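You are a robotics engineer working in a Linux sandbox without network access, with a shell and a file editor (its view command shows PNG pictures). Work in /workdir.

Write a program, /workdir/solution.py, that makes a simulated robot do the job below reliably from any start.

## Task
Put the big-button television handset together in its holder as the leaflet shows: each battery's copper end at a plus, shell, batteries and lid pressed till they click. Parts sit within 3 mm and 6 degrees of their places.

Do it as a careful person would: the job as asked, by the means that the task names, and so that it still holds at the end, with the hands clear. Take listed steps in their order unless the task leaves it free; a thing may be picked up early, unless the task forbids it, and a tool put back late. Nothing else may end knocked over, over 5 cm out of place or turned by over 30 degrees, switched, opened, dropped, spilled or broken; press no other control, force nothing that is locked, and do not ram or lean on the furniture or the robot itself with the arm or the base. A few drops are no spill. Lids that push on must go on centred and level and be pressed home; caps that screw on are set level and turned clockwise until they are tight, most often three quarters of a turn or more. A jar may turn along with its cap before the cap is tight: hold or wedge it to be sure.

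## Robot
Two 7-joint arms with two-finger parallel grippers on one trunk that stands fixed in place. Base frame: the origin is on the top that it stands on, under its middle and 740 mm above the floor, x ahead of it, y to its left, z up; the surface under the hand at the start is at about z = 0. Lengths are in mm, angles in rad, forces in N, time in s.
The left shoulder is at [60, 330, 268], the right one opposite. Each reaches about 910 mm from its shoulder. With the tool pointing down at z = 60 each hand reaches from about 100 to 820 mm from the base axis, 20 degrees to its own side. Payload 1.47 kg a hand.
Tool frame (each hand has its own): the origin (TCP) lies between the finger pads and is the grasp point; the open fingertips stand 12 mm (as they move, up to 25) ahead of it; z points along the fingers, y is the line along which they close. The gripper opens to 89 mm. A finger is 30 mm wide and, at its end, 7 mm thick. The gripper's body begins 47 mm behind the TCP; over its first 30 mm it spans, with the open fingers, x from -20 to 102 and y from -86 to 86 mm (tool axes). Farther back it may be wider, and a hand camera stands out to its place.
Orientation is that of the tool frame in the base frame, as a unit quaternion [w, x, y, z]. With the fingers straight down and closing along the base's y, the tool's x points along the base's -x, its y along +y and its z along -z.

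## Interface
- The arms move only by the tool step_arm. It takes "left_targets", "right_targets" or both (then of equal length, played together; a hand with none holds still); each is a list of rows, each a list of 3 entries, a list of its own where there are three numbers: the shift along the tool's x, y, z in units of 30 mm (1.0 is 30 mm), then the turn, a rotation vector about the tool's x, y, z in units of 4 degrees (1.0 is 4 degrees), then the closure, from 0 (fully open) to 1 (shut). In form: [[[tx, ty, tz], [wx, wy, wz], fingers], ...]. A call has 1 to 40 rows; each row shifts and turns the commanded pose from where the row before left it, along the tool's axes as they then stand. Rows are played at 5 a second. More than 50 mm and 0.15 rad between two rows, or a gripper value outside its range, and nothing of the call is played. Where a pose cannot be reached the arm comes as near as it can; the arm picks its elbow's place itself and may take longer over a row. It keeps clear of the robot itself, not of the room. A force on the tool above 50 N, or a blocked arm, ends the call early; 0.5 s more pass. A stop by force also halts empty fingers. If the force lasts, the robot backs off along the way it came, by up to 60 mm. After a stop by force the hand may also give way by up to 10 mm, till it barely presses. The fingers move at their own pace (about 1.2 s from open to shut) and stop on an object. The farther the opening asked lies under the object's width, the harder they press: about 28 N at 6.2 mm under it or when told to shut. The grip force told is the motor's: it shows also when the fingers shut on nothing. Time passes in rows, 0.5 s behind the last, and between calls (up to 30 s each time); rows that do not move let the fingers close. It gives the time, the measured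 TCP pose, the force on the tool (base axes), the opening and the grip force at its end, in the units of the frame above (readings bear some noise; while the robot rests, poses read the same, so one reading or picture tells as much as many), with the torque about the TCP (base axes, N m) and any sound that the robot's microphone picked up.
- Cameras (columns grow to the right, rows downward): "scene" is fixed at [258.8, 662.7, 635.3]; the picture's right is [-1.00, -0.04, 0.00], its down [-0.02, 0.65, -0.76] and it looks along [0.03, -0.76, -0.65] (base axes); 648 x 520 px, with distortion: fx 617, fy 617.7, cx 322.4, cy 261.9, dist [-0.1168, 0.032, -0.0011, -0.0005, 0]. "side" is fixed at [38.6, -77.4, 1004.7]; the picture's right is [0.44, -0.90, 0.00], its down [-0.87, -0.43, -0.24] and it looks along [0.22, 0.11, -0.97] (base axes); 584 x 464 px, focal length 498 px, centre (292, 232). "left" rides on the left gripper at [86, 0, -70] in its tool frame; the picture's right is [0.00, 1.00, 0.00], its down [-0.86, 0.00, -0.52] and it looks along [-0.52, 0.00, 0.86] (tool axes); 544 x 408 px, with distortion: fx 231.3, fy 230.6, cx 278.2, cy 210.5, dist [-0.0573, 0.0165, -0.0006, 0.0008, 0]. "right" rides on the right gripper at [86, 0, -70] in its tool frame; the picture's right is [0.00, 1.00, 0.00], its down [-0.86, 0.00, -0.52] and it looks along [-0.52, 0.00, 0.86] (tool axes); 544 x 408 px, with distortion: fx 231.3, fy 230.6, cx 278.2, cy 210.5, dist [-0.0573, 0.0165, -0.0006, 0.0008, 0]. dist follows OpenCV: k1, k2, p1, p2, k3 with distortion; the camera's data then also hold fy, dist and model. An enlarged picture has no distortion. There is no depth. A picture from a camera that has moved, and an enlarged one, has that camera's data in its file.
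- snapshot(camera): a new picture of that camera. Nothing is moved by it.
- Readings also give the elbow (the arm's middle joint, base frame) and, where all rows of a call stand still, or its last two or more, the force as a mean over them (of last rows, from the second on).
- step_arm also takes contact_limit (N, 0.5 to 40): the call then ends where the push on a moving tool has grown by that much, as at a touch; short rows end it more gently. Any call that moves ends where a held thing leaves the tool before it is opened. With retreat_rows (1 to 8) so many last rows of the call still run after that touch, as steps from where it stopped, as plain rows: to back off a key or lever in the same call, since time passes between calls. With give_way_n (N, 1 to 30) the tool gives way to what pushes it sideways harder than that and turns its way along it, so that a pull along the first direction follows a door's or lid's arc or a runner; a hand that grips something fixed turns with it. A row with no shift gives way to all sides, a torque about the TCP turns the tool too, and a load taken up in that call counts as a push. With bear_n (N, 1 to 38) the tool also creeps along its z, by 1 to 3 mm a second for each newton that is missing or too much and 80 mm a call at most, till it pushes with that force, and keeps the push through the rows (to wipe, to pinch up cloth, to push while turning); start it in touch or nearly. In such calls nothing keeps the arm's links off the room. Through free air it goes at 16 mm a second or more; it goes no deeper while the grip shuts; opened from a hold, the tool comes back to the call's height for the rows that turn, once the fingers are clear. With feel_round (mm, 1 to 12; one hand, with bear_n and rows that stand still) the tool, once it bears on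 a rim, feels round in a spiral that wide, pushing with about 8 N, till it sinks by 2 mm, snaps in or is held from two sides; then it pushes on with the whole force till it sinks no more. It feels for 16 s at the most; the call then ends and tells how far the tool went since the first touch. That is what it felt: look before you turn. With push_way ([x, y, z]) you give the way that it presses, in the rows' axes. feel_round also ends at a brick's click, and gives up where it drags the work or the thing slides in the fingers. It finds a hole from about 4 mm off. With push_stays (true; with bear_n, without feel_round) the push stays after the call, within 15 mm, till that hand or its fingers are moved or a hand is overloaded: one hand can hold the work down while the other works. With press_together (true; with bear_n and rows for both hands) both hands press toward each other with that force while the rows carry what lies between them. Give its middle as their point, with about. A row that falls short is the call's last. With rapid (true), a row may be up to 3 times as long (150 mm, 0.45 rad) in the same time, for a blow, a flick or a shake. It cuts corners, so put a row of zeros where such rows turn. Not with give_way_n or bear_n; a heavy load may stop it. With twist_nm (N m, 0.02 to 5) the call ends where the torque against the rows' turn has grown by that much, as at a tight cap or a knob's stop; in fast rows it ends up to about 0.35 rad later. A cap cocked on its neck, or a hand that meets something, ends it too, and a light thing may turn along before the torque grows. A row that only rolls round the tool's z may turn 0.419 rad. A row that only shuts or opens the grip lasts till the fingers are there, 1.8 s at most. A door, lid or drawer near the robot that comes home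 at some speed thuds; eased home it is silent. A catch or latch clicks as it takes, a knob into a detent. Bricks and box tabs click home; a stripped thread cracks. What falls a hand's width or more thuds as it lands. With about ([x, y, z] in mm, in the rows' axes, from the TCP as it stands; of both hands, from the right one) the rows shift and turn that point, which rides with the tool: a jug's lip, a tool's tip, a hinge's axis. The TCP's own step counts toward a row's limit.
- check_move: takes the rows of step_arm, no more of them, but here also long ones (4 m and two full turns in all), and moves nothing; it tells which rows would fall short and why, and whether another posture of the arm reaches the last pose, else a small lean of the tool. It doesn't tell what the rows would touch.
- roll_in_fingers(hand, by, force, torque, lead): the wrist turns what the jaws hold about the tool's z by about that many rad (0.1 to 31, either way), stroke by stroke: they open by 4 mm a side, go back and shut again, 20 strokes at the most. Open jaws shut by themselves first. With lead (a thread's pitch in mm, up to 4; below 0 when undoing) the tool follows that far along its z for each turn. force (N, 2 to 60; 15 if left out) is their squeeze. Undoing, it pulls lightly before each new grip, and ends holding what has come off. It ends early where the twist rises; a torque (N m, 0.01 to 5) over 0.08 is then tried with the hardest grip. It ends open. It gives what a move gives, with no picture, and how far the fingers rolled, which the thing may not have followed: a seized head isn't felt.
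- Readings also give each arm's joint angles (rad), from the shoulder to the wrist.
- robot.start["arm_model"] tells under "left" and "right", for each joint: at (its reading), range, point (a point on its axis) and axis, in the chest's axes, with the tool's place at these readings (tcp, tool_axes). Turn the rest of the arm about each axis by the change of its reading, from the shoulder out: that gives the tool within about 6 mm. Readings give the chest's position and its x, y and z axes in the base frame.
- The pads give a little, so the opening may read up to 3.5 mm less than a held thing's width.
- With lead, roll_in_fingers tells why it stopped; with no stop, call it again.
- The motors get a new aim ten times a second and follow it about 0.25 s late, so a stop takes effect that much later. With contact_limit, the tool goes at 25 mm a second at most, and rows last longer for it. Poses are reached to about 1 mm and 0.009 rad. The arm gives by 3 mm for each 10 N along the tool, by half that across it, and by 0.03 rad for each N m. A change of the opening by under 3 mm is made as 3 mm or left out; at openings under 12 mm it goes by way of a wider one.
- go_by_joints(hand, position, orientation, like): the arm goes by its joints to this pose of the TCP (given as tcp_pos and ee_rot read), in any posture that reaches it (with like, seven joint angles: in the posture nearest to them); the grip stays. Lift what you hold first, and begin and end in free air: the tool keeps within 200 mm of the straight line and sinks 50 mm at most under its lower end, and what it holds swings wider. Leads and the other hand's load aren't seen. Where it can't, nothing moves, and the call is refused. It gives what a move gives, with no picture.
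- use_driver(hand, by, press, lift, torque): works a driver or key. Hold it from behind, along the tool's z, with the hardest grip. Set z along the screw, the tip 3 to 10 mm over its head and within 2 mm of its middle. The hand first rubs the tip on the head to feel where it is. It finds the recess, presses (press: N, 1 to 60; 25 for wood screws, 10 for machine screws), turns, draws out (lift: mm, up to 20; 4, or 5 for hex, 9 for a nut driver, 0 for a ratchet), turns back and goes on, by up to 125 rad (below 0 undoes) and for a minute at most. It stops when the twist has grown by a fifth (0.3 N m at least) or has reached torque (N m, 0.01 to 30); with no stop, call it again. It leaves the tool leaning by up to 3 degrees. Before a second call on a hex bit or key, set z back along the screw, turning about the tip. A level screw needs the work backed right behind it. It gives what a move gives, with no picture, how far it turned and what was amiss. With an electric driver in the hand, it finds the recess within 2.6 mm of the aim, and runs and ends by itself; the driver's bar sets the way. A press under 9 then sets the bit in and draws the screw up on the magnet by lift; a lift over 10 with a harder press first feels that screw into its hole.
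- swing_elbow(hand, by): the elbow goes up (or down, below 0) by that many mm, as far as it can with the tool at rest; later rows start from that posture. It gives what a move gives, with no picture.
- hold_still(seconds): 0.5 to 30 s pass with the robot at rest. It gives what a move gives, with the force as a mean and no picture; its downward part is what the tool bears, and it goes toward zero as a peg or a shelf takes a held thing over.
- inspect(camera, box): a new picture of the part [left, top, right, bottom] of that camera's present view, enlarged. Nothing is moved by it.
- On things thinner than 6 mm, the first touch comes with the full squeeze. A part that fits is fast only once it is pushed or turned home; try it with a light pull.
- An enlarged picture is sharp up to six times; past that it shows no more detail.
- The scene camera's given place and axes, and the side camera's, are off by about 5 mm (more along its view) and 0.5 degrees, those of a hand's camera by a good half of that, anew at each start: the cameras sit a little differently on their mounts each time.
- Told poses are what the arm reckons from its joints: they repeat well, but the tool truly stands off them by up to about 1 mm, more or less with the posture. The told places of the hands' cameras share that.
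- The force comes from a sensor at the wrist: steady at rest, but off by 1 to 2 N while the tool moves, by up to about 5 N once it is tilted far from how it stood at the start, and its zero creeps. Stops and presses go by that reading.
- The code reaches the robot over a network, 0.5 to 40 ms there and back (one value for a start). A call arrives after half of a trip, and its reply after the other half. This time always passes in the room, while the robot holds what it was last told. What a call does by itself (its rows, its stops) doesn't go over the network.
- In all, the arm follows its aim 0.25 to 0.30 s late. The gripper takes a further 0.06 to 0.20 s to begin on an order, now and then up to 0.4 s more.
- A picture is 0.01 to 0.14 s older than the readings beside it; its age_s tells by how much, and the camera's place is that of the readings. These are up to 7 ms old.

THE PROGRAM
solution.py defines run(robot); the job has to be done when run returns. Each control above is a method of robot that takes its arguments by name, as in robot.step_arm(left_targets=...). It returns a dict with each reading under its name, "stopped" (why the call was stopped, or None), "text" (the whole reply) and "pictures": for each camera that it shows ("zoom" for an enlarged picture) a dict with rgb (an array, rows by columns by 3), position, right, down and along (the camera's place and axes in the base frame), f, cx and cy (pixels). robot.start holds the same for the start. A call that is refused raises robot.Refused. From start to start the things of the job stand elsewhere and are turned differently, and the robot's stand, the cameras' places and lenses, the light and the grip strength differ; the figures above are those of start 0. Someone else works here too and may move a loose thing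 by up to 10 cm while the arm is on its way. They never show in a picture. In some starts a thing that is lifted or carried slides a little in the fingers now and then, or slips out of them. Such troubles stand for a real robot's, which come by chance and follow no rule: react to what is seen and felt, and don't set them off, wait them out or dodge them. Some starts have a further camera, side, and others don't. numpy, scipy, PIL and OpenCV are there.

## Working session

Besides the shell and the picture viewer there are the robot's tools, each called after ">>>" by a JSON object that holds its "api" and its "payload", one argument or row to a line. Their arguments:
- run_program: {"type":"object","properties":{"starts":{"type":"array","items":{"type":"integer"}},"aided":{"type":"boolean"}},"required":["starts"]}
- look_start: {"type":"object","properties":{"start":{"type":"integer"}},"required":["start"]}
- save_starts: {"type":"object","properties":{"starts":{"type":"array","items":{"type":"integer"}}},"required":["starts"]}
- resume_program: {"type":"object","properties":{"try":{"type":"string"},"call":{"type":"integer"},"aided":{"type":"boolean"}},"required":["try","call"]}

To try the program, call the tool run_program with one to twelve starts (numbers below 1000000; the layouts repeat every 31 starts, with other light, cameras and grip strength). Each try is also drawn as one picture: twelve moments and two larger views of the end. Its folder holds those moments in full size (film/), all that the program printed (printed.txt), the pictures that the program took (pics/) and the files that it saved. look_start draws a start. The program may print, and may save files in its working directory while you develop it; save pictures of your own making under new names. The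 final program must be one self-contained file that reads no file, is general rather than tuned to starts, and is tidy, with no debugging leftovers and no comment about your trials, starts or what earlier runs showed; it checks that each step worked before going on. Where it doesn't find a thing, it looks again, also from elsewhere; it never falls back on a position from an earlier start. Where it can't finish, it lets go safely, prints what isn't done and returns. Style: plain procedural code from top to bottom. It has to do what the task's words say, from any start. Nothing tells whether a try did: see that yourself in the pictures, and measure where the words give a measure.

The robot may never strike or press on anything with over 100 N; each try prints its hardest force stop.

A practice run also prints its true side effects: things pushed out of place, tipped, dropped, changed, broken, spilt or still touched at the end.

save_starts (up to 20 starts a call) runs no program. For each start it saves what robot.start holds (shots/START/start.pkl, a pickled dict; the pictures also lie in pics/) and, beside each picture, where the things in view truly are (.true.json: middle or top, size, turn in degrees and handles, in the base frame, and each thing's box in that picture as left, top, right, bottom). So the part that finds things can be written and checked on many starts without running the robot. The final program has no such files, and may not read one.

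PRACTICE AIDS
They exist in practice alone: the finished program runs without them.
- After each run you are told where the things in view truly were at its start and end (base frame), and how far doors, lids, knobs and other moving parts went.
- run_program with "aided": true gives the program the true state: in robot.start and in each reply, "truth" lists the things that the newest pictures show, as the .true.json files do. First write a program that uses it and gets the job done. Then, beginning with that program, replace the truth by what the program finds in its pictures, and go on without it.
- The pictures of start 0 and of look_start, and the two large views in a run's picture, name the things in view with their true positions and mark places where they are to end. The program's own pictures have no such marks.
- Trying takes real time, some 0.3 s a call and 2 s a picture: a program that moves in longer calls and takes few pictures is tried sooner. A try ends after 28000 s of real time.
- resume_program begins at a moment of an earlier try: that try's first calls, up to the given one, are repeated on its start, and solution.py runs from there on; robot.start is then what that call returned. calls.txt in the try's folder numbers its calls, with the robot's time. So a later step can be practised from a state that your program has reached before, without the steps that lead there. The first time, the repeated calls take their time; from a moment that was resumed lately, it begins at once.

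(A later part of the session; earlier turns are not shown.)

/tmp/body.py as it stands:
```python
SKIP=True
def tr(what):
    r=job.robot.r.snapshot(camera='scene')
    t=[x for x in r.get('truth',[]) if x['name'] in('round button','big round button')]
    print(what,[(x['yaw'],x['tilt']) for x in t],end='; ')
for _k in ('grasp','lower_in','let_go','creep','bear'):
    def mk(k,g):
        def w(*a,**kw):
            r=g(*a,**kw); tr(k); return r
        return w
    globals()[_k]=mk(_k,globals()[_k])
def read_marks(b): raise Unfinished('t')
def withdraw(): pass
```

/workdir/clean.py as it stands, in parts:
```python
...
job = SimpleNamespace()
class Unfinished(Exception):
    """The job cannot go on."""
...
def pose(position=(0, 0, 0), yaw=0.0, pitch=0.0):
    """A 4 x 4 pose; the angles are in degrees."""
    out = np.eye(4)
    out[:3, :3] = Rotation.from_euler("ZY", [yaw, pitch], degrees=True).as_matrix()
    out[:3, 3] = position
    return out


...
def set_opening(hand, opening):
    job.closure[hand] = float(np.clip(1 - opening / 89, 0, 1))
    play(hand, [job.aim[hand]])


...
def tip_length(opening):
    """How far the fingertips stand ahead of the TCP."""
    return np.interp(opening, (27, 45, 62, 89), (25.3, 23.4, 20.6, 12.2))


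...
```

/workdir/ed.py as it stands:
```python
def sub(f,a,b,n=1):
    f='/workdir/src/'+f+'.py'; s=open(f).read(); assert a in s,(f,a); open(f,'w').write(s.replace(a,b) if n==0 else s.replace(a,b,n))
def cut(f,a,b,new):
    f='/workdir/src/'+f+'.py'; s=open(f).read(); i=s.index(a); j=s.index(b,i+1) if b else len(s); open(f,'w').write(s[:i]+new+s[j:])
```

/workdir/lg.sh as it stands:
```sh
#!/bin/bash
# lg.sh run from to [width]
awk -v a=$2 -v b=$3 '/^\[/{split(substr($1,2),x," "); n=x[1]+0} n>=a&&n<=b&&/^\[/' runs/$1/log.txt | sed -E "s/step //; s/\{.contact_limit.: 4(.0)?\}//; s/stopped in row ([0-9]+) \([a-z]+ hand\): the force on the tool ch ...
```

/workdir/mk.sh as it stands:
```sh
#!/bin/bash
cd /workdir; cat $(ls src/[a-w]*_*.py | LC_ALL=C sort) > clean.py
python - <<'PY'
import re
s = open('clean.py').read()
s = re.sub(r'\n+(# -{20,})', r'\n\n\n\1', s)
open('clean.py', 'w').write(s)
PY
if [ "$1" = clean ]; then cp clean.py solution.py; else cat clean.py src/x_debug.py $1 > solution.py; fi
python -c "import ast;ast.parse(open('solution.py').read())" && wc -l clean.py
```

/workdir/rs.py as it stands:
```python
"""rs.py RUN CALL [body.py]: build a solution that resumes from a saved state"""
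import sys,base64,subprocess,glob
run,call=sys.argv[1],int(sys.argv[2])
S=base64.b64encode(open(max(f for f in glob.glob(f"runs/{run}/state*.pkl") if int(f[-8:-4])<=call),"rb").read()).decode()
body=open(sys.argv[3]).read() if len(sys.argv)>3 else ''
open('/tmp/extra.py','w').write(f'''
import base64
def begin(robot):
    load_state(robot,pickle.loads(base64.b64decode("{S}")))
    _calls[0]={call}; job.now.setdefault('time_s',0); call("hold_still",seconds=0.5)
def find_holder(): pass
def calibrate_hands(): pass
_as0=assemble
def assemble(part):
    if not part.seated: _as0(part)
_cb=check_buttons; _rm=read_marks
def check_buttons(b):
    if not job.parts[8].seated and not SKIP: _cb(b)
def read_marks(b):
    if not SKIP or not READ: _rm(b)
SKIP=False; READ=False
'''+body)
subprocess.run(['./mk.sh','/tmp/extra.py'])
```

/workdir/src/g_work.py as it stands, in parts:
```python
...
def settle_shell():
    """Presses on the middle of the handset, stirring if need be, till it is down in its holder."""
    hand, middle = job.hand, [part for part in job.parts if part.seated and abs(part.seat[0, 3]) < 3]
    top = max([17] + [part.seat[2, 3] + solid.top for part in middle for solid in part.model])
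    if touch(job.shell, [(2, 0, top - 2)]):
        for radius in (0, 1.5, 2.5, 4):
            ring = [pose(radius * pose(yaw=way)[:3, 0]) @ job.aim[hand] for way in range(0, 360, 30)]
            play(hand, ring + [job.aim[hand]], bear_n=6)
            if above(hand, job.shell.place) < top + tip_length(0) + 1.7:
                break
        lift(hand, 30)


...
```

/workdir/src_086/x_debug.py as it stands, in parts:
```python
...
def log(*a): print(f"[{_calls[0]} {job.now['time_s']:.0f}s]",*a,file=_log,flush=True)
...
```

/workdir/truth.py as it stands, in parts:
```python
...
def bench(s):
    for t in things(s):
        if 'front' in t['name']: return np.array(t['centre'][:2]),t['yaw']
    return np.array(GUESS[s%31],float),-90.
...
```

```bash
cd /workdir; ./lg.sh 092_start186 74 110 200 | grep -v "slid \|set_opening"
```

```text
[75 76s] hold r begin/run/run/<module> 0 (17.35,57.20,84.90 y75.29 t15.0,0.0) F [-0.4 -0.1 -0.1] o 88.8 J0.7,0.3,-0.1 {'seconds': 0.5} 
[76 76s] ==== plan big button right 90 (0, 0, 0) TRAIL (3.76,-0.58,14.67 y-14.79 t15.0,1.2)
[77 77s] r go/hover 4 (-4.83,1.19,103.50 y74.67 t-1.2,-15.0) F [ 0.1 -0.1 0.5] o 31.9 J0.9,0.2,-0.0 
[78 82s] r creep/grasp 18 (-4.63,1.29,45.90 y74.67 t-1.2,-15.0) F [0. 0.1 2.1] o 26.0 J0.9,0.3,-0.1 
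[81 87s] r go/set_down 10 (20.50,-110.30,46.70 y75.20 t0.2,-0.4) F [-0.1 0.1 0.1] o 11.5 J1.0,-0.1,-0.0 
[83 90s] r creep/set_down 11 (19.90,-109.90,32.90 y75.31 t-0.3,-0.2) F [-0.1 -0.2 0.8] o 11.5 J1.0,-0.0,-0.0 TOUCH 9
[85 92s] r slide/lift/let_go 4 (20.30,-110.30,62.70 y75.31 t-0.2,-0.1) F [ 0. 0.2 -0.2] o 20.4 J1.0,-0.1,-0.0 
[87 97s] r go/touch 12 (2.67,-0.01,83.80 y0.10 t0.5,0.0) F [-0.1 0.2 0. ] o 0.0 J0.8,0.1,-0.0 
[88 100s] r creep/touch/settle_shell 15 (2.17,0.29,41.40 y0.18 t0.1,-0.1) F [0.2 0.1 0.7] o 0.0 J0.8,0.2,-0.0 TOUCH 15
[89 103s] r settle_shell/set_down 13 (1.47,0.99,41.40 y0.18 t0.2,0.0) F [-0.7 0.1 6.2] o 0.0 J0.8,0.2,-0.0 {'bear_n': 6} 
[90 105s] r slide/lift/settle_shell 4 (2.27,-0.21,68.40 y0.18 t0.2,-0.1) F [ 0.1 -0.2 -0.1] o 0.0 J0.8,0.1,-0.0 
[91 105s] ==== plan big button right 0 (0, 0, 0) (19.83,-110.17,0.00 y-14.79 t0.0,0.0)
[92 106s] r go/hover 6 (19.80,-109.80,70.30 y-14.78 t-0.0,0.0) F [0.1 0. 0.3] o 31.9 J0.9,-0.2,0.1 
[93 106s] fit#1 locate BIG 0.87 (20.83,-110.12,0.12 y-14.28 t0.0,-0.0) d (0.95,0.30,0.12 y0.51 t0.0,-0.0)
[94 110s] r creep/grasp 13 (20.30,-109.80,35.00 y-14.27 t-0.0,-0.2) F [ 0. -0.2 0.2] o 26.0 J0.9,-0.0,0.1 
[96 114s] r go/put_in 9 (1.57,0.39,56.60 y-0.31 t-0.1,0.2) F [ 0. -0.1 -0.1] o 11.5 J0.8,0.1,0.0 
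[97 114s] fit#2 sits_well BIG 0.73 (2.46,0.87,21.74 y-0.32 t0.1,0.2) d (0.26,0.34,0.01 y-0.01 t0.0,-0.0)
[98 114s] fit#3 measure_base shell 0.74 (0.18,0.39,0.00 y-0.07 t0.0,-0.0) d (0.18,0.39,0.00 y-0.07 t0.0,-0.0)
[98 114s] fit#4 measure_base shell 0.74 (0.18,0.39,0.00 y-0.07 t0.0,0.0) d (0.18,-0.11,0.00 y-0.07 t0.0,0.0)
[99 116s] r creep/lower_in 5 (1.67,0.19,49.40 y-0.15 t-0.2,-0.2) F [0.2 0.1 0.1] o 11.5 J0.8,0.1,0.0 
[101 118s] r slide/lift/let_go 4 (1.87,0.69,78.90 y-0.15 t-0.2,-0.2) F [ 0. 0. -0.2] o 20.4 J0.8,0.1,0.0 
[102 119s] r go/hover 2 (1.87,0.29,80.80 y-0.15 t-0.2,-0.2) F [0.1 0.2 0. ] o 35.7 J0.8,0.1,0.0 
[103 119s] fit#5 seen_seated BIG 0.87 (2.10,0.33,11.05 y0.57 t0.1,0.0) d (-0.08,-0.06,0.05 y0.65 t0.1,0.0)
[103 119s] fit#6 seen_seated BIG 0.88 (2.09,0.32,11.09 y0.03 t0.1,0.0) d (0.11,0.18,0.03 y1.46 t0.0,0.0)
```

```bash
cd /workdir; python - <<'EOF'
from ed import *
sub('g_work','top + tip_length(0) + 1.7','top + tip_length(0) + 0.7')
EOF
cat > /tmp/stop2.py <<'EOF'
def assemble(part):
    settle_shell(); raise Unfinished('test')
def withdraw(): pass
EOF
python rs.py 089_start186 84 /tmp/stop2.py
```

```text
1356 clean.py
```

>>> {"api": "resume_program", "payload": {
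  "try": "089_start186",
  "call": 84
}}

```text
start 186: the program ran to its end; ended at 111 s after 7 calls; force stops 0; side effects: none; picture: runs/093_start186/film.png
truly, at the start (base frame, mm): round button middle [478.0, 65.0, 8.0], turned 172.0 degrees; rocker button middle [356.0, 202.0, 8.0], turned -58.0 degrees; rocker button middle [412.0, 118.0, 8.0], turned 179.0 degrees; big round button middle [332.0, 151.0, 8.0], turned -110.0 degrees; square button middle [454.0, 213.0, 8.0], turned 127.0 degrees; square button middle [253.0, 35.0, 8.0], turned 92.0 degrees; square button middle [239.0, 149.0, 8.0], turned -70.0 degrees; square button middle [251.0, 0.0, 8.0], turned -167.0 degrees; circuit board middle [461.0, -56.0, 17.0], turned -89.0 degrees; handset back shell middle [168.0, -37.0, 10.0], turned -109.0 degrees; copper-ended battery middle [199.0, -187.0, 5.0], turned -44.0 degrees; copper-ended battery middle [237.0, -294.0, 5.0], turned 53.0 degrees; battery lid middle [411.0, -214.0, 18.0], turned -91.0 degrees; handset leaflet middle [614.0, 5.0, 133.0], turned -94.0 degrees; handset front shell middle [355.0, -40.0, 24.0], turned -90.0 degrees; battery rest middle [361.0, -213.0, 9.0], turned -91.0 degrees
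truly, at the end (base frame, mm): round button middle [478.0, 65.0, 8.0], turned 172.0 degrees; rocker button middle [356.0, 202.0, 8.0], turned -58.0 degrees; rocker button middle [412.0, 118.0, 8.0], turned 179.0 degrees; big round button middle [245.0, -60.0, 8.0], turned -105.0 degrees; square button middle [454.0, 213.0, 8.0], turned 127.0 degrees; square button middle [253.0, 35.0, 8.0], turned 92.0 degrees; square button middle [239.0, 149.0, 8.0], turned -70.0 degrees; square button middle [251.0, 0.0, 8.0], turned -167.0 degrees; circuit board middle [461.0, -56.0, 17.0], turned -89.0 degrees; handset back shell middle [168.0, -37.0, 10.0], turned -109.0 degrees; copper-ended battery middle [199.0, -187.0, 5.0], turned -44.0 degrees; copper-ended battery middle [237.0, -294.0, 5.0], turned 53.0 degrees; battery lid middle [411.0, -214.0, 18.0], turned -91.0 degrees; handset front shell middle [356.0, -40.0, 24.0], turned -90.0 degrees; ribbed rest middle [461.0, -56.0, 6.0], turned -89.0 degrees; battery rest middle [361.0, -213.0, 9.0], turned -91.0 degrees
Stopped: test. Not fitted: big button, first rocker, second rocker, round button, orange button, green button, yellow button, blue button, circuit board, back shell, first battery, second battery, battery lid
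```

```bash
cd /workdir; ./lg.sh 093_start186 74 110 200
```

```text
[85 96s] hold r begin/run/run/<module> 0 (20.50,-109.10,63.00 y75.31 t0.0,-0.0) F [0.1 0.2 0.1] o 20.4 J1.0,-0.1,-0.0 {'seconds': 0.5} 
[86 97s] r set_opening/touch/settle 1 (20.50,-109.10,63.00 y75.31 t0.0,-0.0) F [-0.2 0.2 0. ] o 0.0 J1.0,-0.1,-0.0 
[87 100s] r go/touch 12 (2.47,0.29,83.80 y-0.15 t-0.2,0.3) F [0.1 0. 0.3] o 0.0 J0.8,0.1,-0.0 
[88 103s] r creep/touch/settle_shell 15 (2.07,0.29,47.80 y-0.15 t-0.2,0.3) F [0.1 0. 0. ] o 0.0 J0.8,0.1,-0.0 TOUCH 12
[89 106s] r settle_shell/ru 13 (1.47,0.79,45.40 y0.02 t-0.2,0.0) F [-1. 0.2 6.1] o 0.0 J0.8,0.2,-0.0 {'bear_n': 6} 
[90 109s] r settle_shell/ru 13 (1.67,0.19,41.40 y0.02 t-0.1,-0.1) F [-2.6 -0.6 7. ] o 0.0 J0.8,0.2,-0.0 {'bear_n': 6} 
[91 111s] r slide/lift/settle_shell 4 (2.17,0.19,68.40 y-0.15 t-0.2,-0.1) F [ 0. -0.3 -0.1] o 0.0 J0.8,0.1,-0.0 
```

```bash
cd /workdir; cat > drop_s.py <<'EOF'

import random
_drop={}; _play=play; _assemble=assemble
def play(hand,frames,**o):
    if _drop and job.closure[hand]==1 and frames is getattr(job,'way',None) and sys._getframe(3).f_code.co_name=='put_in':
        part,rng=_drop.pop('it')
        a=rng.uniform(0,360); r=rng.uniform(1,3.5)
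        end=pose(r*pose(yaw=a)[:3,0]+(0,0,rng.uniform(0,6)))@frames[-1]@pose(yaw=rng.uniform(-5,5))
        _play(hand,frames[:-1]+[end,end])
        set_opening(hand,part.width+10); set_opening(hand,0)
        log('#### DROP',part.name,r,a); print('|',part.name[:3]+part.name.split()[1][:3],_calls[0],end=': ')
        return {'stopped':'dropped'}
    return _play(hand,frames,**o)
def assemble(part):
    rng=random.Random(int(abs(job.bench[0,3]*1e5))+len(part.name)*7+[p.name for p in job.parts].index(part.name))
    if part.name in DROPS and part.name not in _done: _drop['it']=(part,rng); _done.add(part.name)
    _assemble(part)
_done=set()
DROPS=('big button','first rocker','round button','green button','circuit board','back shell','first battery','battery lid')
QUIET=True
_ss=settle_shell
def settle_shell():
    n=_calls[0]; _ss(); print(f'settle{_calls[0]-n}',end=' ')
EOF
./mk.sh drop_s.py
```

```text
1356 clean.py
```

>>> {"api": "run_program", "payload": {
  "starts": [3,8,12,17,22,27]
}}

```text
start 3: the program ran to its end; ended at 750 s after 538 calls; force stops 0; side effects: none; picture: runs/094_start3/film.png
truly, at the start (base frame, mm): round button middle [452.0, 143.0, 8.0], turned -138.0 degrees; rocker button middle [200.0, 164.0, 8.0], turned 74.0 degrees; rocker button middle [272.0, 175.0, 8.0], turned -100.0 degrees; big round button middle [316.0, 148.0, 8.0], turned -75.0 degrees; square button middle [443.0, 186.0, 8.0], turned -13.0 degrees; square button middle [221.0, 81.0, 8.0], turned 86.0 degrees; square button middle [374.0, 238.0, 8.0], turned -139.0 degrees; square button middle [273.0, 118.0, 8.0], turned -111.0 degrees; circuit board middle [469.0, -42.0, 17.0], turned -89.0 degrees; handset back shell middle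 [152.0, -64.0, 10.0], turned -110.0 degrees; copper-ended battery middle [281.0, -273.0, 12.0], turned 105.0 degrees; copper-ended battery middle [376.0, -307.0, 5.0], turned 151.0 degrees; battery lid middle [390.0, -206.0, 18.0], turned -78.0 degrees; handset front shell middle [355.0, -40.0, 24.0], turned -90.0 degrees; battery rest middle [341.0, -216.0, 9.0], turned -78.0 degrees; handset leaflet middle [618.0, 5.0, 133.0], turned -93.0 degrees
truly, at the end (base frame, mm): round button middle [367.0, -112.0, 19.0], turned 177.0 degrees; rocker button middle [368.0, -79.0, 19.0], turned 90.0 degrees; rocker button middle [343.0, -79.0, 19.0], turned -90.0 degrees; big round button middle [356.0, -41.0, 19.0], turned -90.0 degrees; square button middle [368.0, -9.0, 19.0], turned 0.0 degrees; square button middle [343.0, -9.0, 19.0], turned 90.0 degrees; square button middle [368.0, 19.0, 19.0], turned 180.0 degrees; square button middle [343.0, 19.0, 19.0], turned -89.0 degrees; circuit board middle [356.0, -39.0, 32.0], turned -90.0 degrees; handset back shell middle [356.0, -39.0, 33.0], turned -90.0 degrees; copper-ended battery middle [348.0, 10.0, 37.0], turned -90.0 degrees; copper-ended battery middle [362.0, 10.0, 37.0], turned 90.0 degrees; battery lid middle [355.0, 10.0, 43.0], turned -90.0 degrees; network plug middle [410.0, -523.0, 7.0], turned -90.0 degrees; video lead middle [294.0, -405.0, 3.0]
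| bigbut 61: down show gras settle5 down gras | firroc 146: down show settle5 down | roubut 216: down show settle5 down | grebut 280: down | cirboa 346: down show settle5 down | bacshe 405: down | firbat 432: down | batlid 472: down settle5 down The handset is put together.

start 8: the program ran to its end; ended at 647 s after 494 calls; force stops 0; side effects: none; picture: runs/094_start8/film.png
truly, at the start (base frame, mm): round button middle [477.0, 231.0, 8.0], turned -91.0 degrees; rocker button middle [221.0, 202.0, 8.0], turned -123.0 degrees; rocker button middle [265.0, 279.0, 8.0], turned -64.0 degrees; big round button middle [242.0, 142.0, 8.0], turned -58.0 degrees; square button middle [426.0, 262.0, 8.0], turned -82.0 degrees; square button middle [284.0, 66.0, 8.0], turned -39.0 degrees; square button middle [397.0, 219.0, 8.0], turned -52.0 degrees; square button middle [318.0, 229.0, 8.0], turned 37.0 degrees; circuit board middle [445.0, 47.0, 17.0], turned -91.0 degrees; handset back shell middle [139.0, 91.0, 10.0], turned -93.0 degrees; copper-ended battery middle [257.0, -49.0, 5.0], turned 151.0 degrees; copper-ended battery middle [363.0, -165.0, 13.0], turned -83.0 degrees; battery lid middle [428.0, -157.0, 18.0], turned -83.0 degrees; handset leaflet middle [607.0, 95.0, 133.0], turned -91.0 degrees; ribbed rest middle [445.0, 47.0, 6.0], turned -91.0 degrees; handset front shell middle [355.0, 60.0, 24.0], turned -90.0 degrees
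truly, at the end (base frame, mm): round button middle [367.0, -13.0, 19.0], turned -92.0 degrees; rocker button middle [343.0, 20.0, 19.0], turned -90.0 degrees; rocker button middle [368.0, 20.0, 19.0], turned -90.0 degrees; big round button middle [355.0, 58.0, 19.0], turned -90.0 degrees; square button middle [368.0, 90.0, 19.0], turned -90.0 degrees; square button middle [343.0, 90.0, 19.0], turned 1.0 degrees; square button middle [368.0, 118.0, 19.0], turned -90.0 degrees; square button middle [343.0, 118.0, 19.0], turned 0.0 degrees; circuit board middle [356.0, 59.0, 32.0], turned -90.0 degrees; handset back shell middle [356.0, 60.0, 33.0], turned -90.0 degrees; copper-ended battery middle [363.0, 109.0, 37.0], turned 91.0 degrees; battery lid middle [356.0, 108.0, 44.0], turned -90.0 degrees
| bigbut 54: down show | firroc 90: down | roubut 129: down show settle5 down | grebut 193: down show settle5 down | cirboa 282: down | bacshe 301: down show loca down | firbat 382: down | batlid 422: down show settle5 down The handset is put together.

start 12: the program ran to its end; ended at 732 s after 467 calls; force stops 0; side effects: none; picture: runs/094_start12/film.png
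truly, at the start (base frame, mm): round button middle [300.0, 325.0, 8.0], turned 81.0 degrees; rocker button middle [412.0, 204.0, 8.0], turned -167.0 degrees; rocker button middle [195.0, 433.0, 8.0], turned -100.0 degrees; big round button middle [384.0, 302.0, 8.0], turned 17.0 degrees; square button middle [211.0, 367.0, 8.0], turned -85.0 degrees; square button middle [501.0, 387.0, 8.0], turned -108.0 degrees; square button middle [258.0, 269.0, 8.0], turned -164.0 degrees; square button middle [420.0, 359.0, 8.0], turned 19.0 degrees; circuit board middle [315.0, 540.0, 17.0], turned 48.0 degrees; handset back shell middle [619.0, 450.0, 10.0], turned -177.0 degrees; copper-ended battery middle [624.0, 673.0, 5.0], turned -165.0 degrees; copper-ended battery middle [513.0, 657.0, 13.0], turned 63.0 degrees; battery lid middle [456.0, 687.0, 18.0], turned 63.0 degrees; handset leaflet middle [210.0, 670.0, 133.0], turned 45.0 degrees; ribbed rest middle [315.0, 540.0, 6.0], turned 48.0 degrees; handset front shell middle [414.0, 492.0, 24.0], turned 45.0 degrees
truly, at the end (base frame, mm): round button middle [458.0, 551.0, 19.0], turned 137.0 degrees; rocker button middle [434.0, 529.0, 19.0], turned -135.0 degrees; rocker button middle [452.0, 511.0, 19.0], turned -135.0 degrees; big round button middle [416.0, 493.0, 19.0], turned 44.0 degrees; square button middle [384.0, 480.0, 19.0], turned -46.0 degrees; square button middle [401.0, 462.0, 19.0], turned -135.0 degrees; square button middle [364.0, 460.0, 19.0], turned -135.0 degrees; square button middle [382.0, 442.0, 19.0], turned 46.0 degrees; circuit board middle [414.0, 492.0, 32.0], turned 45.0 degrees; handset back shell middle [414.0, 492.0, 33.0], turned 45.0 degrees; copper-ended battery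 middle [384.0, 452.0, 37.0], turned 46.0 degrees; copper-ended battery middle [374.0, 462.0, 37.0], turned -135.0 degrees; battery lid middle [379.0, 457.0, 43.0], turned 45.0 degrees
| bigbut 44: down show settle5 down | firroc 94: down gras down | roubut 147: down show settle5 down gras down | grebut 244: down show settle5 down down | cirboa 344: down | bacshe 364: down | firbat 392: down sits settle5 down | batlid 453: down The handset is put together.

start 17: the program ran to its end; ended at 533 s after 392 calls; force stops 1, the hardest at 50 N; side effects: none; picture: runs/094_start17/film.png
truly, at the start (base frame, mm): round button middle [526.0, -213.0, 8.0], turned 22.0 degrees; rocker button middle [353.0, -247.0, 8.0], turned -101.0 degrees; rocker button middle [435.0, -68.0, 8.0], turned -83.0 degrees; big round button middle [431.0, -232.0, 8.0], turned -40.0 degrees; square button middle [432.0, -144.0, 8.0], turned -3.0 degrees; square button middle [426.0, -302.0, 8.0], turned -175.0 degrees; square button middle [324.0, -182.0, 8.0], turned -128.0 degrees; square button middle [548.0, -181.0, 8.0], turned -31.0 degrees; circuit board middle [638.0, -288.0, 17.0], turned -48.0 degrees; handset back shell middle [438.0, -461.0, 10.0], turned 162.0 degrees; copper-ended battery middle [590.0, -513.0, 5.0], turned -134.0 degrees; copper-ended battery middle [695.0, -521.0, 13.0], turned -32.0 degrees; battery lid middle [729.0, -466.0, 18.0], turned -32.0 degrees; handset leaflet middle [712.0, -135.0, 133.0], turned -47.0 degrees; handset front shell middle [562.0, -343.0, 24.0], turned -45.0 degrees; ribbed rest middle [638.0, -288.0, 6.0], turned -48.0 degrees
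truly, at the end (base frame, mm): round button middle [623.0, -387.0, 19.0], turned 43.0 degrees; rocker button middle [600.0, -362.0, 19.0], turned -45.0 degrees; rocker button middle [582.0, -380.0, 19.0], turned -45.0 degrees; big round button middle [565.0, -344.0, 19.0], turned -45.0 degrees; square button middle [551.0, -313.0, 19.0], turned -45.0 degrees; square button middle [533.0, -331.0, 19.0], turned -135.0 degrees; square button middle [531.0, -293.0, 19.0], turned -135.0 degrees; square button middle [513.0, -311.0, 19.0], turned -45.0 degrees; circuit board middle [563.0, -343.0, 32.0], turned -45.0 degrees; handset back shell middle [563.0, -343.0, 33.0], turned -45.0 degrees; copper-ended battery middle [523.0, -313.0, 37.0], turned -45.0 degrees; copper-ended battery middle [533.0, -303.0, 37.0], turned 135.0 degrees; battery lid middle [528.0, -308.0, 43.0], turned -45.0 degrees
| bigbut 40: down show settle5 down | firroc 93: down | roubut 130: down | grebut 158: down | cirboa 213: down show settle5 down | bacshe 273: down show settle5 down | firbat 340: down | batlid 380: down The handset is put together.

start 22: the program ran to its end; ended at 787 s after 547 calls; force stops 0; side effects: none; picture: runs/094_start22/film.png
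truly, at the start (base frame, mm): round button middle [573.0, -196.0, 8.0], turned 111.0 degrees; rocker button middle [402.0, -174.0, 8.0], turned 77.0 degrees; rocker button middle [472.0, -197.0, 8.0], turned 162.0 degrees; big round button middle [449.0, -286.0, 8.0], turned 46.0 degrees; square button middle [525.0, -154.0, 8.0], turned -2.0 degrees; square button middle [373.0, -340.0, 8.0], turned -51.0 degrees; square button middle [367.0, -221.0, 8.0], turned -139.0 degrees; square button middle [544.0, -232.0, 8.0], turned 42.0 degrees; circuit board middle [668.0, -300.0, 17.0], turned -48.0 degrees; handset back shell middle [459.0, -531.0, 10.0], turned -36.0 degrees; copper-ended battery middle [613.0, -609.0, 13.0], turned -50.0 degrees; copper-ended battery middle [687.0, -620.0, 5.0], turned 41.0 degrees; battery lid middle [697.0, -538.0, 18.0], turned -50.0 degrees; handset front shell middle [598.0, -378.0, 24.0], turned -45.0 degrees
truly, at the end (base frame, mm): round button middle [658.0, -422.0, 19.0], turned 46.0 degrees; rocker button middle [618.0, -415.0, 19.0], turned -45.0 degrees; rocker button middle [635.0, -398.0, 19.0], turned 136.0 degrees; big round button middle [600.0, -379.0, 19.0], turned 45.0 degrees; square button middle [586.0, -348.0, 19.0], turned -45.0 degrees; square button middle [568.0, -366.0, 19.0], turned -44.0 degrees; square button middle [566.0, -328.0, 19.0], turned -135.0 degrees; square button middle [548.0, -346.0, 19.0], turned 45.0 degrees; circuit board middle [599.0, -378.0, 32.0], turned -45.0 degrees; handset back shell middle [598.0, -378.0, 33.0], turned -45.0 degrees; copper-ended battery middle [568.0, -339.0, 37.0], turned 135.0 degrees; copper-ended battery middle [558.0, -349.0, 37.0], turned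 -45.0 degrees; battery lid middle [563.0, -344.0, 43.0], turned -46.0 degrees
| bigbut 40: down show settle5 down | firroc 93: down show settle5 down | roubut 162: down show settle5 down | grebut 224: down show settle5 down | cirboa 325: down show settle5 down | bacshe 384: down settle5 down | firbat 472: down sits settle5 down | batlid 535: down The handset is put together.

start 27: the program ran to its end; ended at 700 s after 483 calls; force stops 0; side effects: none; picture: runs/094_start27/film.png
truly, at the start (base frame, mm): round button middle [441.0, 128.0, 8.0], turned -25.0 degrees; rocker button middle [144.0, 117.0, 8.0], turned -87.0 degrees; rocker button middle [395.0, 112.0, 8.0], turned 55.0 degrees; big round button middle [340.0, 110.0, 8.0], turned -72.0 degrees; square button middle [380.0, 201.0, 8.0], turned 133.0 degrees; square button middle [240.0, 107.0, 8.0], turned 15.0 degrees; square button middle [241.0, 177.0, 8.0], turned 25.0 degrees; square button middle [445.0, 84.0, 8.0], turned 108.0 degrees; circuit board middle [459.0, -57.0, 17.0], turned -89.0 degrees; handset back shell middle [173.0, -47.0, 10.0], turned -149.0 degrees; copper-ended battery middle [247.0, -154.0, 5.0], turned 37.0 degrees; copper-ended battery middle [446.0, -285.0, 5.0], turned 178.0 degrees; battery lid middle [359.0, -220.0, 18.0], turned -91.0 degrees; handset front shell middle [355.0, -40.0, 24.0], turned -90.0 degrees; ribbed rest middle [459.0, -57.0, 6.0], turned -89.0 degrees; battery rest middle [309.0, -219.0, 9.0], turned -91.0 degrees
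truly, at the end (base frame, mm): round button middle [366.0, -112.0, 19.0], turned -1.0 degrees; rocker button middle [342.0, -79.0, 19.0], turned -91.0 degrees; rocker button middle [367.0, -79.0, 19.0], turned 90.0 degrees; big round button middle [354.0, -41.0, 19.0], turned -90.0 degrees; square button middle [367.0, -9.0, 19.0], turned 90.0 degrees; square button middle [342.0, -9.0, 19.0], turned 1.0 degrees; square button middle [367.0, 19.0, 19.0], turned -1.0 degrees; square button middle [342.0, 19.0, 19.0], turned 92.0 degrees; circuit board middle [355.0, -39.0, 32.0], turned -90.0 degrees; handset back shell middle [355.0, -39.0, 33.0], turned -90.0 degrees; copper-ended battery middle [347.0, 10.0, 37.0], turned -90.0 degrees; copper-ended battery middle [361.0, 10.0, 37.0], turned 90.0 degrees; battery lid middle [354.0, 10.0, 43.0], turned -90.0 degrees; network plug middle [410.0, -523.0, 7.0], turned -90.0 degrees; video lead middle [294.0, -405.0, 3.0]
| bigbut 55: down show settle5 down | firroc 108: down show settle5 down | roubut 173: down | grebut 200: down show settle5 down | cirboa 295: down show settle5 down | bacshe 355: down | firbat 382: down show gras settle5 down | batlid 471: down The handset is put together.
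```

```bash
cd /workdir; grep -n "above 50\|overload\|force on the tool rose\|50 N" runs/094_start17/log.txt | cut -c1-400; grep -v "force on the tool changed" runs/094_start17/log.txt | grep "stopped" | cut -c1-400; ./lg.sh 094_start8 470 500 200 | grep -v "slid \|set_opening"
```

```text
284:[273 339s] step r set_opening 1 (2.33,-6.83,77.25 y-2.64 t0.0,-1.6) F [-3.5 -1.   2.8] o 0.0 J-0.3,0.3,0.3  stopped in row 1 (right hand): the force on the tool passed its limit at 50 N (the readings are from after the stop) 
[273 339s] step r set_opening 1 (2.33,-6.83,77.25 y-2.64 t0.0,-1.6) F [-3.5 -1.   2.8] o 0.0 J-0.3,0.3,0.3  stopped in row 1 (right hand): the force on the tool passed its limit at 50 N (the readings are from after the stop) 
[471 607s] l go 14 (2.30,1.15,110.00 y-179.66 t-0.1,0.1) F [-0.8 0. 0.9] o 0.0 J0.7,-0.0,0.1 
[472 610s] l creep/touch 15 (3.10,0.75,67.80 y-179.58 t-0.1,0.1) F [-0.6 -0.2 1.5] o 0.0 J0.7,0.1,0.1 TOUCH 14
[473 613s] l settle_shell/settle_shel 13 (3.30,0.75,67.70 y-179.58 t0.0,-0.2) F [-0.4 0.4 5.1] o 0.0 J0.7,0.1,0.1 {'bear_n': 6} 
[474 614s] l slide/lift 4 (2.60,0.35,95.00 y-179.58 t-0.2,-0.0) F [-0.9 -0.2 0.8] o 0.0 J0.7,-0.0,0.1 
[475 614s] ==== plan battery lid left 0 (0, 0, 0) (-59.90,-110.84,3.70 y-178.00 t0.0,0.0)
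[476 616s] l go 3 (-49.00,0.81,100.90 y179.93 t0.1,0.1) F [-1.1 -0.1 1.1] o 60.0 J0.6,-0.1,0.0 
[477 616s] fit#151 measure_base BACK 0.91 (0.36,0.58,23.01 y0.16 t-0.0,0.0) d (-0.18,-0.08,0.00 y0.06 t-0.0,-0.0)
[477 616s] fit#152 measure_base BACK 0.91 (0.36,0.58,23.01 y0.16 t-0.0,0.0) d (-0.18,-0.08,0.00 y0.06 t-0.0,-0.0)
[478 617s] l go 5 (-60.23,-111.28,61.50 y-178.28 t0.1,-0.1) F [-1.1 0.1 0.9] o 64.7 J0.7,-0.3,0.1 
[479 617s] fit#153 locate LID 0.75 (-61.32,-111.28,3.75 y-178.23 t-0.0,-0.0) d (1.43,0.39,0.05 y-0.23 t-0.0,-0.0)
[480 621s] l creep/grasp 13 (-61.43,-111.68,27.00 y-178.28 t0.2,0.0) F [-0.7 0. 0.9] o 58.9 J0.7,-0.2,0.2 
[482 625s] l go 10 (-49.50,1.21,76.60 y-179.58 t0.1,0.2) F [-0.7 -0.2 0.8] o 45.2 J0.6,-0.1,0.0 
[483 625s] fit#154 sits_well LID 0.71 (-48.77,1.33,53.35 y-179.60 t-0.1,0.2) d (-0.64,-0.22,0.00 y-0.02 t0.0,-0.0)
[484 627s] l creep/lower_in 7 (-49.50,0.81,67.80 y179.93 t0.2,-0.1) F [-0.7 0.2 1.9] o 45.2 J0.6,-0.0,0.0 TOUCH 7
[486 630s] l slide/lift 4 (-49.50,0.61,97.30 y179.93 t0.2,-0.2) F [-0.7 -0.2 0.9] o 52.8 J0.6,-0.1,0.0 
[487 631s] l go 2 (-49.70,0.31,99.80 y179.93 t0.2,-0.2) F [-0.6 0.1 0.6] o 68.7 J0.6,-0.1,0.0 
[488 631s] fit#155 seen_seated LID 0.62 (-50.21,0.51,42.97 y-179.45 t-0.0,0.1) d (1.07,-0.07,-0.04 y0.39 t-0.0,0.1)
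[490 634s] l go 2 (-49.60,0.61,113.50 y-179.58 t0.1,0.2) F [-0.7 0.2 0.5] o 0.0 J0.6,-0.1,0.0 
[491 637s] l creep/touch 15 (-49.90,0.81,73.30 y-179.09 t-0.4,0.1) F [-1. 0.3 1.8] o 0.0 J0.6,-0.0,0.0 TOUCH 14
[492 639s] l bear/press_home 8 (-49.90,0.91,73.10 y-179.09 t-0.2,-0.0) F [-2.7 2.4 10.1] o 0.0 J0.6,-0.0,0.0 {'bear_n': 12} 
[493 640s] l slide/lift 4 (-50.30,0.11,98.90 y-179.09 t-0.2,-0.0) F [-0.9 -0.3 0.7] o 0.0 J0.6,-0.1,0.0 
[494 648s] l go 32 (-627.63,-196.73,299.50 y-165.36 t0.2,0.1) F [-0.8 -0.2 0.8] o 0.0 J0.2,-0.9,-1.0 
```

```bash
cd /workdir; ./lg.sh 094_start8 395 472 220 | grep -v "slid \|identify\|measure_base"
```

```text
[395 485s] l go 2 (-48.10,7.50,94.40 y-179.74 t0.2,-0.1) F [-0.4 -0.6 0.8] o 51.3 J0.7,-0.1,-0.0 
[397 488s] l go 10 (109.28,-98.48,61.10 y-119.39 t0.0,0.1) F [-0.6 0. 0.5] o 30.4 J0.9,0.2,0.2 
[398 488s] fit#135 locate BATTERY 0.81 (109.11,-97.87,5.23 y-119.22 t-0.0,0.0) d (-0.17,-0.07,-0.01 y0.06 t-0.0,0.0)
[399 491s] l creep/grasp 14 (109.38,-97.68,27.00 y-119.39 t0.0,0.1) F [-0.5 -0.2 0.8] o 17.7 J0.9,0.2,0.2 
[400 492s] l set_opening/holding 1 (109.58,-97.68,27.20 y-119.39 t-0.1,-0.4) F [-0.8 -0.1 1.3] o 10.4 J0.9,0.3,0.2 
[401 496s] l go 13 (-48.40,8.20,75.40 y-179.90 t0.0,-0.2) F [-0.6 0.1 0.5] o 10.4 J0.6,-0.0,0.0 
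[402 496s] fit#136 sits_well BATTERY 0.42 (-49.13,8.26,53.61 y-179.93 t-0.1,-0.2) d (0.43,0.01,-0.02 y-0.02 t-0.1,-0.0)
[403 497s] l creep/lower_in 4 (-48.20,8.20,68.50 y-179.90 t0.0,-0.2) F [-0.6 -0.3 0.3] o 10.4 J0.6,-0.0,0.0 
[404 498s] l set_opening/let_go 1 (-48.20,8.20,68.60 y-179.90 t0.0,-0.2) F [-0.8 0. 1.2] o 19.1 J0.6,-0.0,0.0 
[405 500s] l slide/lift 4 (-48.90,7.61,98.30 y-179.90 t0.0,-0.2) F [-0.2 0.1 0.9] o 19.1 J0.6,-0.1,0.0 
[406 501s] l go 2 (-47.80,7.50,94.80 y-179.90 t0.0,0.0) F [-0.6 0.2 0.8] o 33.9 J0.6,-0.1,0.0 
[407 501s] fit#137 seen_seated BATTERY 0.66 (-47.97,7.98,37.21 y-179.11 t-0.1,-0.0) d (-0.39,0.12,-0.05 y0.69 t-0.1,0.0)
[408 502s] l set_opening/touch 1 (-47.90,7.50,94.70 y-179.74 t0.0,0.0) F [-0.5 0.2 0.9] o 0.0 J0.6,-0.1,0.0 
[409 503s] l go 2 (-47.70,8.30,109.80 y-178.93 t-0.2,-0.0) F [-0.5 -0.1 0.6] o 0.0 J0.6,-0.1,0.0 
[410 507s] l creep/touch 15 (-47.39,8.90,66.80 y-178.93 t-0.2,-0.0) F [-0.6 -0.1 1.8] o 0.0 J0.6,-0.0,0.0 TOUCH 15
[411 509s] l bear/press_home 8 (-47.39,9.40,66.30 y-178.93 t-0.1,0.1) F [-4.1 2.7 11.6] o 0.0 J0.6,0.0,0.0 {'bear_n': 12} {'heard': 'snap'}
[412 510s] l slide/lift 4 (-47.89,8.60,91.80 y-178.93 t-0.2,-0.0) F [-0.4 -0.1 0.7] o 0.0 J0.6,-0.1,0.0 
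[413 510s] ==== plan battery lid left 0 (0, 0, 0) (218.16,73.02,17.83 y-173.23 t-0.0,-0.0)
[414 511s] l go 2 (-48.10,0.00,99.90 y-179.90 t-0.1,0.1) F [-0.7 -0.3 0.4] o 47.6 J0.6,-0.1,0.1 
[416 514s] l go 8 (218.18,73.60,76.30 y-173.09 t0.3,-0.1) F [-0.7 0.3 1. ] o 64.7 J0.8,0.6,0.1 
[417 514s] fit#140 locate LID 0.73 (216.15,72.49,17.85 y-173.36 t-0.0,-0.0) d (2.07,0.29,0.03 y-0.13 t0.0,0.0)
[418 517s] l creep/grasp 14 (216.18,73.10,40.40 y-173.42 t0.2,-0.1) F [-0.5 -0.1 0.8] o 58.9 J0.8,0.7,0.1 
[419 519s] l set_opening/holding 1 (216.18,73.10,40.50 y-173.42 t0.2,-0.1) F [-0.8 -0.3 1. ] o 44.7 J0.8,0.7,0.1 
[420 523s] l go 17 (-50.80,1.01,78.90 y-175.61 t0.0,0.0) F [-0.8 0.1 0.7] o 44.7 J0.6,-0.1,0.1 
[421 524s] l set_opening 1 (-50.80,1.01,78.80 y-175.61 t0.0,0.0) F [-0.8 -0.1 0.8] o 54.8 J0.6,-0.1,0.1 
[422 526s] l set_opening 1 (-50.80,1.01,78.70 y-175.61 t0.0,0.0) F [-0.6 0.1 0.8] o 0.0 J0.6,-0.1,0.1 
[422 526s] #### DROP battery lid 2.447259451220188 68.27992882072716
[422 526s] GO FAILED left (-48.76,0.57,76.56 y-179.90 t-0.0,-0.0) at (-50.80,1.01,78.70 y-175.61 t0.0,0.0) [ 0.55 -0.06 0.09 2.6 0.01 0.6 -0.86]
[423 527s] l set_opening/holding 1 (-50.80,1.01,78.80 y-175.61 t0.0,0.0) F [-0.8 0. 0.6] o 0.0 J0.6,-0.1,0.1 
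[424 528s] l set_opening/holding 1 (-50.80,1.01,78.80 y-175.61 t0.0,0.0) F [-0.7 0.2 0.5] o 0.0 J0.6,-0.1,0.1 
[425 530s] l set_opening/let_go 1 (-50.80,1.01,78.70 y-175.61 t0.0,0.0) F [-0.8 -0.2 0.8] o 52.8 J0.6,-0.1,0.1 
[426 531s] l slide/lift 4 (-50.70,0.91,108.90 y-175.61 t0.0,0.0) F [-0.6 0.1 0.4] o 52.8 J0.6,-0.1,0.1 
[427 532s] l go 2 (-48.90,0.51,100.80 y179.93 t-0.1,0.1) F [-0.8 0. 0.5] o 68.7 J0.6,-0.1,0.1 
[428 532s] fit#141 seen_seated LID 0.38 (-50.28,3.12,43.02 y-177.85 t-0.0,-0.0) d (1.31,-2.55,0.01 y2.05 t-0.0,-0.0)
[428 532s] !!!! FAILED shows_seated battery lid
[430 536s] l go 15 (-15.13,-19.53,202.90 y90.02 t-15.3,-0.2) F [-0.8 0.1 0.5] o 88.7 J0.8,-0.4,0.1 
[434 539s] l go 3 (-49.79,15.61,145.50 y93.55 t-14.8,0.2) F [-0.7 -0.2 0.6] o 88.7 J0.7,-0.3,-0.0 
[436 543s] l set_opening/touch 1 (-49.49,15.51,145.70 y93.55 t-15.0,0.2) F [-1.2 -0.2 0.6] o 0.0 J0.7,-0.3,-0.0 
[437 547s] l go 15 (-48.50,3.31,117.80 y-175.93 t0.1,0.1) F [-0.7 -0.1 0.8] o 0.0 J0.6,-0.1,0.1 
[438 550s] l creep/touch 15 (-49.00,3.21,74.60 y-176.09 t-0.1,0.1) F [-1. -0.3 1.2] o 0.0 J0.5,-0.0,0.1 TOUCH 15
[439 552s] l bear/press_home 8 (-48.10,4.30,73.90 y-176.26 t0.0,-0.2) F [-3.3 2.5 11.9] o 0.0 J0.5,-0.0,0.1 {'bear_n': 12} 
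[440 554s] l bear/press_home 8 (-47.90,4.50,73.70 y-176.34 t0.0,-0.3) F [-6.7 6. 22.9] o 0.0 J0.5,-0.0,0.1 {'bear_n': 22} 
[441 557s] l bear/press_home 8 (-47.50,4.70,73.30 y-176.58 t0.1,-0.2) F [-12.9 7.4 38.1] o 0.0 J0.5,-0.0,0.1 {'bear_n': 32} 
[442 558s] l slide/lift 4 (-48.40,3.30,89.80 y-176.18 t-0.3,0.2) F [-0.8 0. 0.7] o 0.0 J0.5,-0.1,0.1 
[444 562s] l go 15 (-49.57,32.11,203.30 y-89.79 t-15.1,0.3) F [-0.6 0.1 0.9] o 88.7 J0.4,-0.0,0.1 
[448 565s] l go 3 (-49.71,-8.69,143.50 y-88.20 t-14.8,0.1) F [-0.6 -0.4 0.9] o 88.7 J0.4,-0.1,0.1 
[451 570s] l go 13 (-20.40,3.47,202.90 y-179.63 t-14.9,0.2) F [-0.9 0.2 0.9] o 88.7 J0.6,-0.1,0.2 
[458 583s] l go 13 (-50.52,-9.29,141.30 y-88.35 t-15.1,-0.1) F [-0.6 0.1 1.1] o 88.7 J0.4,-0.1,0.2 
[460 583s] ==== plan battery lid left 90 (0, 0, 0) TRAIL (-48.73,4.73,46.41 y-178.00 t0.1,-5.6)
[461 586s] l go 4 (-48.80,2.61,122.10 y-88.00 t5.6,-0.1) F [-0.8 0.1 0.8] o 74.8 J0.4,-0.2,0.2 
[462 591s] l creep/grasp 19 (-49.00,3.61,65.50 y-88.00 t5.6,-0.1) F [-0.8 0. 1. ] o 68.7 J0.4,-0.0,0.3 
[463 592s] l set_opening/holding 1 (-48.60,4.21,66.70 y-88.01 t5.8,0.1) F [-0.3 0.8 4.9] o 55.1 J0.4,-0.1,0.3 
[464 594s] l set_opening/holding 1 (-48.50,4.21,66.70 y-88.01 t5.8,0.1) F [-0.4 0.6 5.2] o 55.1 J0.4,-0.1,0.3 
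[465 596s] l go 9 (-60.63,-110.38,35.80 y-87.89 t-0.1,-0.5) F [-0.9 -0.1 0.9] o 55.1 J0.6,-0.2,0.3 
[466 597s] l set_opening/holding 1 (-60.43,-110.18,36.10 y-88.00 t0.0,-0.5) F [-0.7 0.1 0.9] o 55.1 J0.6,-0.2,0.3 
[467 599s] l creep/set_down 11 (-59.93,-110.08,25.80 y-88.00 t0.2,0.2) F [-0.6 0.2 1.6] o 55.1 J0.6,-0.1,0.3 TOUCH 8
[468 600s] l set_opening/let_go 1 (-59.93,-110.08,25.80 y-88.00 t0.2,0.2) F [-0.6 -0.2 0.9] o 62.9 J0.6,-0.1,0.3 
[469 601s] l slide/lift 4 (-60.13,-110.08,56.20 y-88.00 t0.2,0.2) F [-0.7 -0.1 0.8] o 62.9 J0.6,-0.3,0.3 
[470 603s] l set_opening/touch 1 (-60.13,-110.08,56.10 y-88.00 t0.2,0.2) F [-0.7 -0.1 0.7] o 0.0 J0.6,-0.3,0.3 
[471 607s] l go 14 (2.30,1.15,110.00 y-179.66 t-0.1,0.1) F [-0.8 0. 0.9] o 0.0 J0.7,-0.0,0.1 
[472 610s] l creep/touch 15 (3.10,0.75,67.80 y-179.58 t-0.1,0.1) F [-0.6 -0.2 1.5] o 0.0 J0.7,0.1,0.1 TOUCH 14
```

```bash
cd /workdir; awk '/^\[/{split(substr($1,2),x," "); n=x[1]+0} n>=412' runs/094_start8/log.txt | grep -n "heard" | cut -c1-300; awk '/^\[/{split(substr($1,2),x," "); n=x[1]+0} n>=480' runs/094_start8/log.txt | cut -c1-330; grep -h -o "'heard': '[^']*'" runs/0[5-9]*/log.txt | sort | uniq -c
```

```text
77:[491 637s] step l creep/touch 15 (-49.90,0.81,73.30 y-179.09 t-0.4,0.1) F [-1.   0.3  1.8] o 0.0 J0.6,-0.0,0.0 {'contact_limit': 4} stopped in row 14 (left hand): the force on the tool changed by as much as was asked {'heard': 'snap'}
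[480 621s] step l creep/grasp 13 (-61.43,-111.68,27.00 y-178.28 t0.2,0.0) F [-0.7  0.   0.9] o 58.9 J0.7,-0.2,0.2 {'contact_limit': 4}  
[481 623s] step l set_opening/holding 1 (-61.23,-110.68,27.10 y-178.28 t-0.1,0.2) F [-0.8  0.2  1.4] o 45.2 J0.7,-0.2,0.2   
[482 625s] step l go 10 (-49.50,1.21,76.60 y-179.58 t0.1,0.2) F [-0.7 -0.2  0.8] o 45.2 J0.6,-0.1,0.0   
[483 625s] fit#154 sits_well LID 0.71 (-48.77,1.33,53.35 y-179.60 t-0.1,0.2) d (-0.64,-0.22,0.00 y-0.02 t0.0,-0.0)
[483 625s] slid [np.float64(0.52), np.float64(0.19), 0.0, 0.0]
[484 627s] step l creep/lower_in 7 (-49.50,0.81,67.80 y179.93 t0.2,-0.1) F [-0.7  0.2  1.9] o 45.2 J0.6,-0.0,0.0 {'contact_limit': 4} stopped in row 7 (left hand): the force on the tool changed by as much as was asked 
[485 628s] step l set_opening/let_go 1 (-49.50,0.81,67.70 y179.93 t0.2,-0.1) F [-0.9  0.   1. ] o 52.8 J0.6,-0.0,0.0   
[486 630s] step l slide/lift 4 (-49.50,0.61,97.30 y179.93 t0.2,-0.2) F [-0.7 -0.2  0.9] o 52.8 J0.6,-0.1,0.0   
[487 631s] step l go 2 (-49.70,0.31,99.80 y179.93 t0.2,-0.2) F [-0.6  0.1  0.6] o 68.7 J0.6,-0.1,0.0   
[488 631s] fit#155 seen_seated LID 0.62 (-50.21,0.51,42.97 y-179.45 t-0.0,0.1) d (1.07,-0.07,-0.04 y0.39 t-0.0,0.1)
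[489 633s] step l set_opening/touch 1 (-49.80,0.31,100.80 y179.93 t0.2,-0.2) F [-0.5  0.   0.8] o 0.0 J0.6,-0.1,0.0   
[490 634s] step l go 2 (-49.60,0.61,113.50 y-179.58 t0.1,0.2) F [-0.7  0.2  0.5] o 0.0 J0.6,-0.1,0.0   
[491 637s] step l creep/touch 15 (-49.90,0.81,73.30 y-179.09 t-0.4,0.1) F [-1.   0.3  1.8] o 0.0 J0.6,-0.0,0.0 {'contact_limit': 4} stopped in row 14 (left hand): the force on the tool changed by as much as was asked {'heard': 'snap'}
[492 639s] step l bear/press_home 8 (-49.90,0.91,73.10 y-179.09 t-0.2,-0.0) F [-2.7  2.4 10.1] o 0.0 J0.6,-0.0,0.0 {'bear_n': 12}  
[493 640s] step l slide/lift 4 (-50.30,0.11,98.90 y-179.09 t-0.2,-0.0) F [-0.9 -0.3  0.7] o 0.0 J0.6,-0.1,0.0   
[494 648s] step l go 32 (-627.63,-196.73,299.50 y-165.36 t0.2,0.1) F [-0.8 -0.2  0.8] o 0.0 J0.2,-0.9,-1.0   
    296 'heard': 'snap'
```

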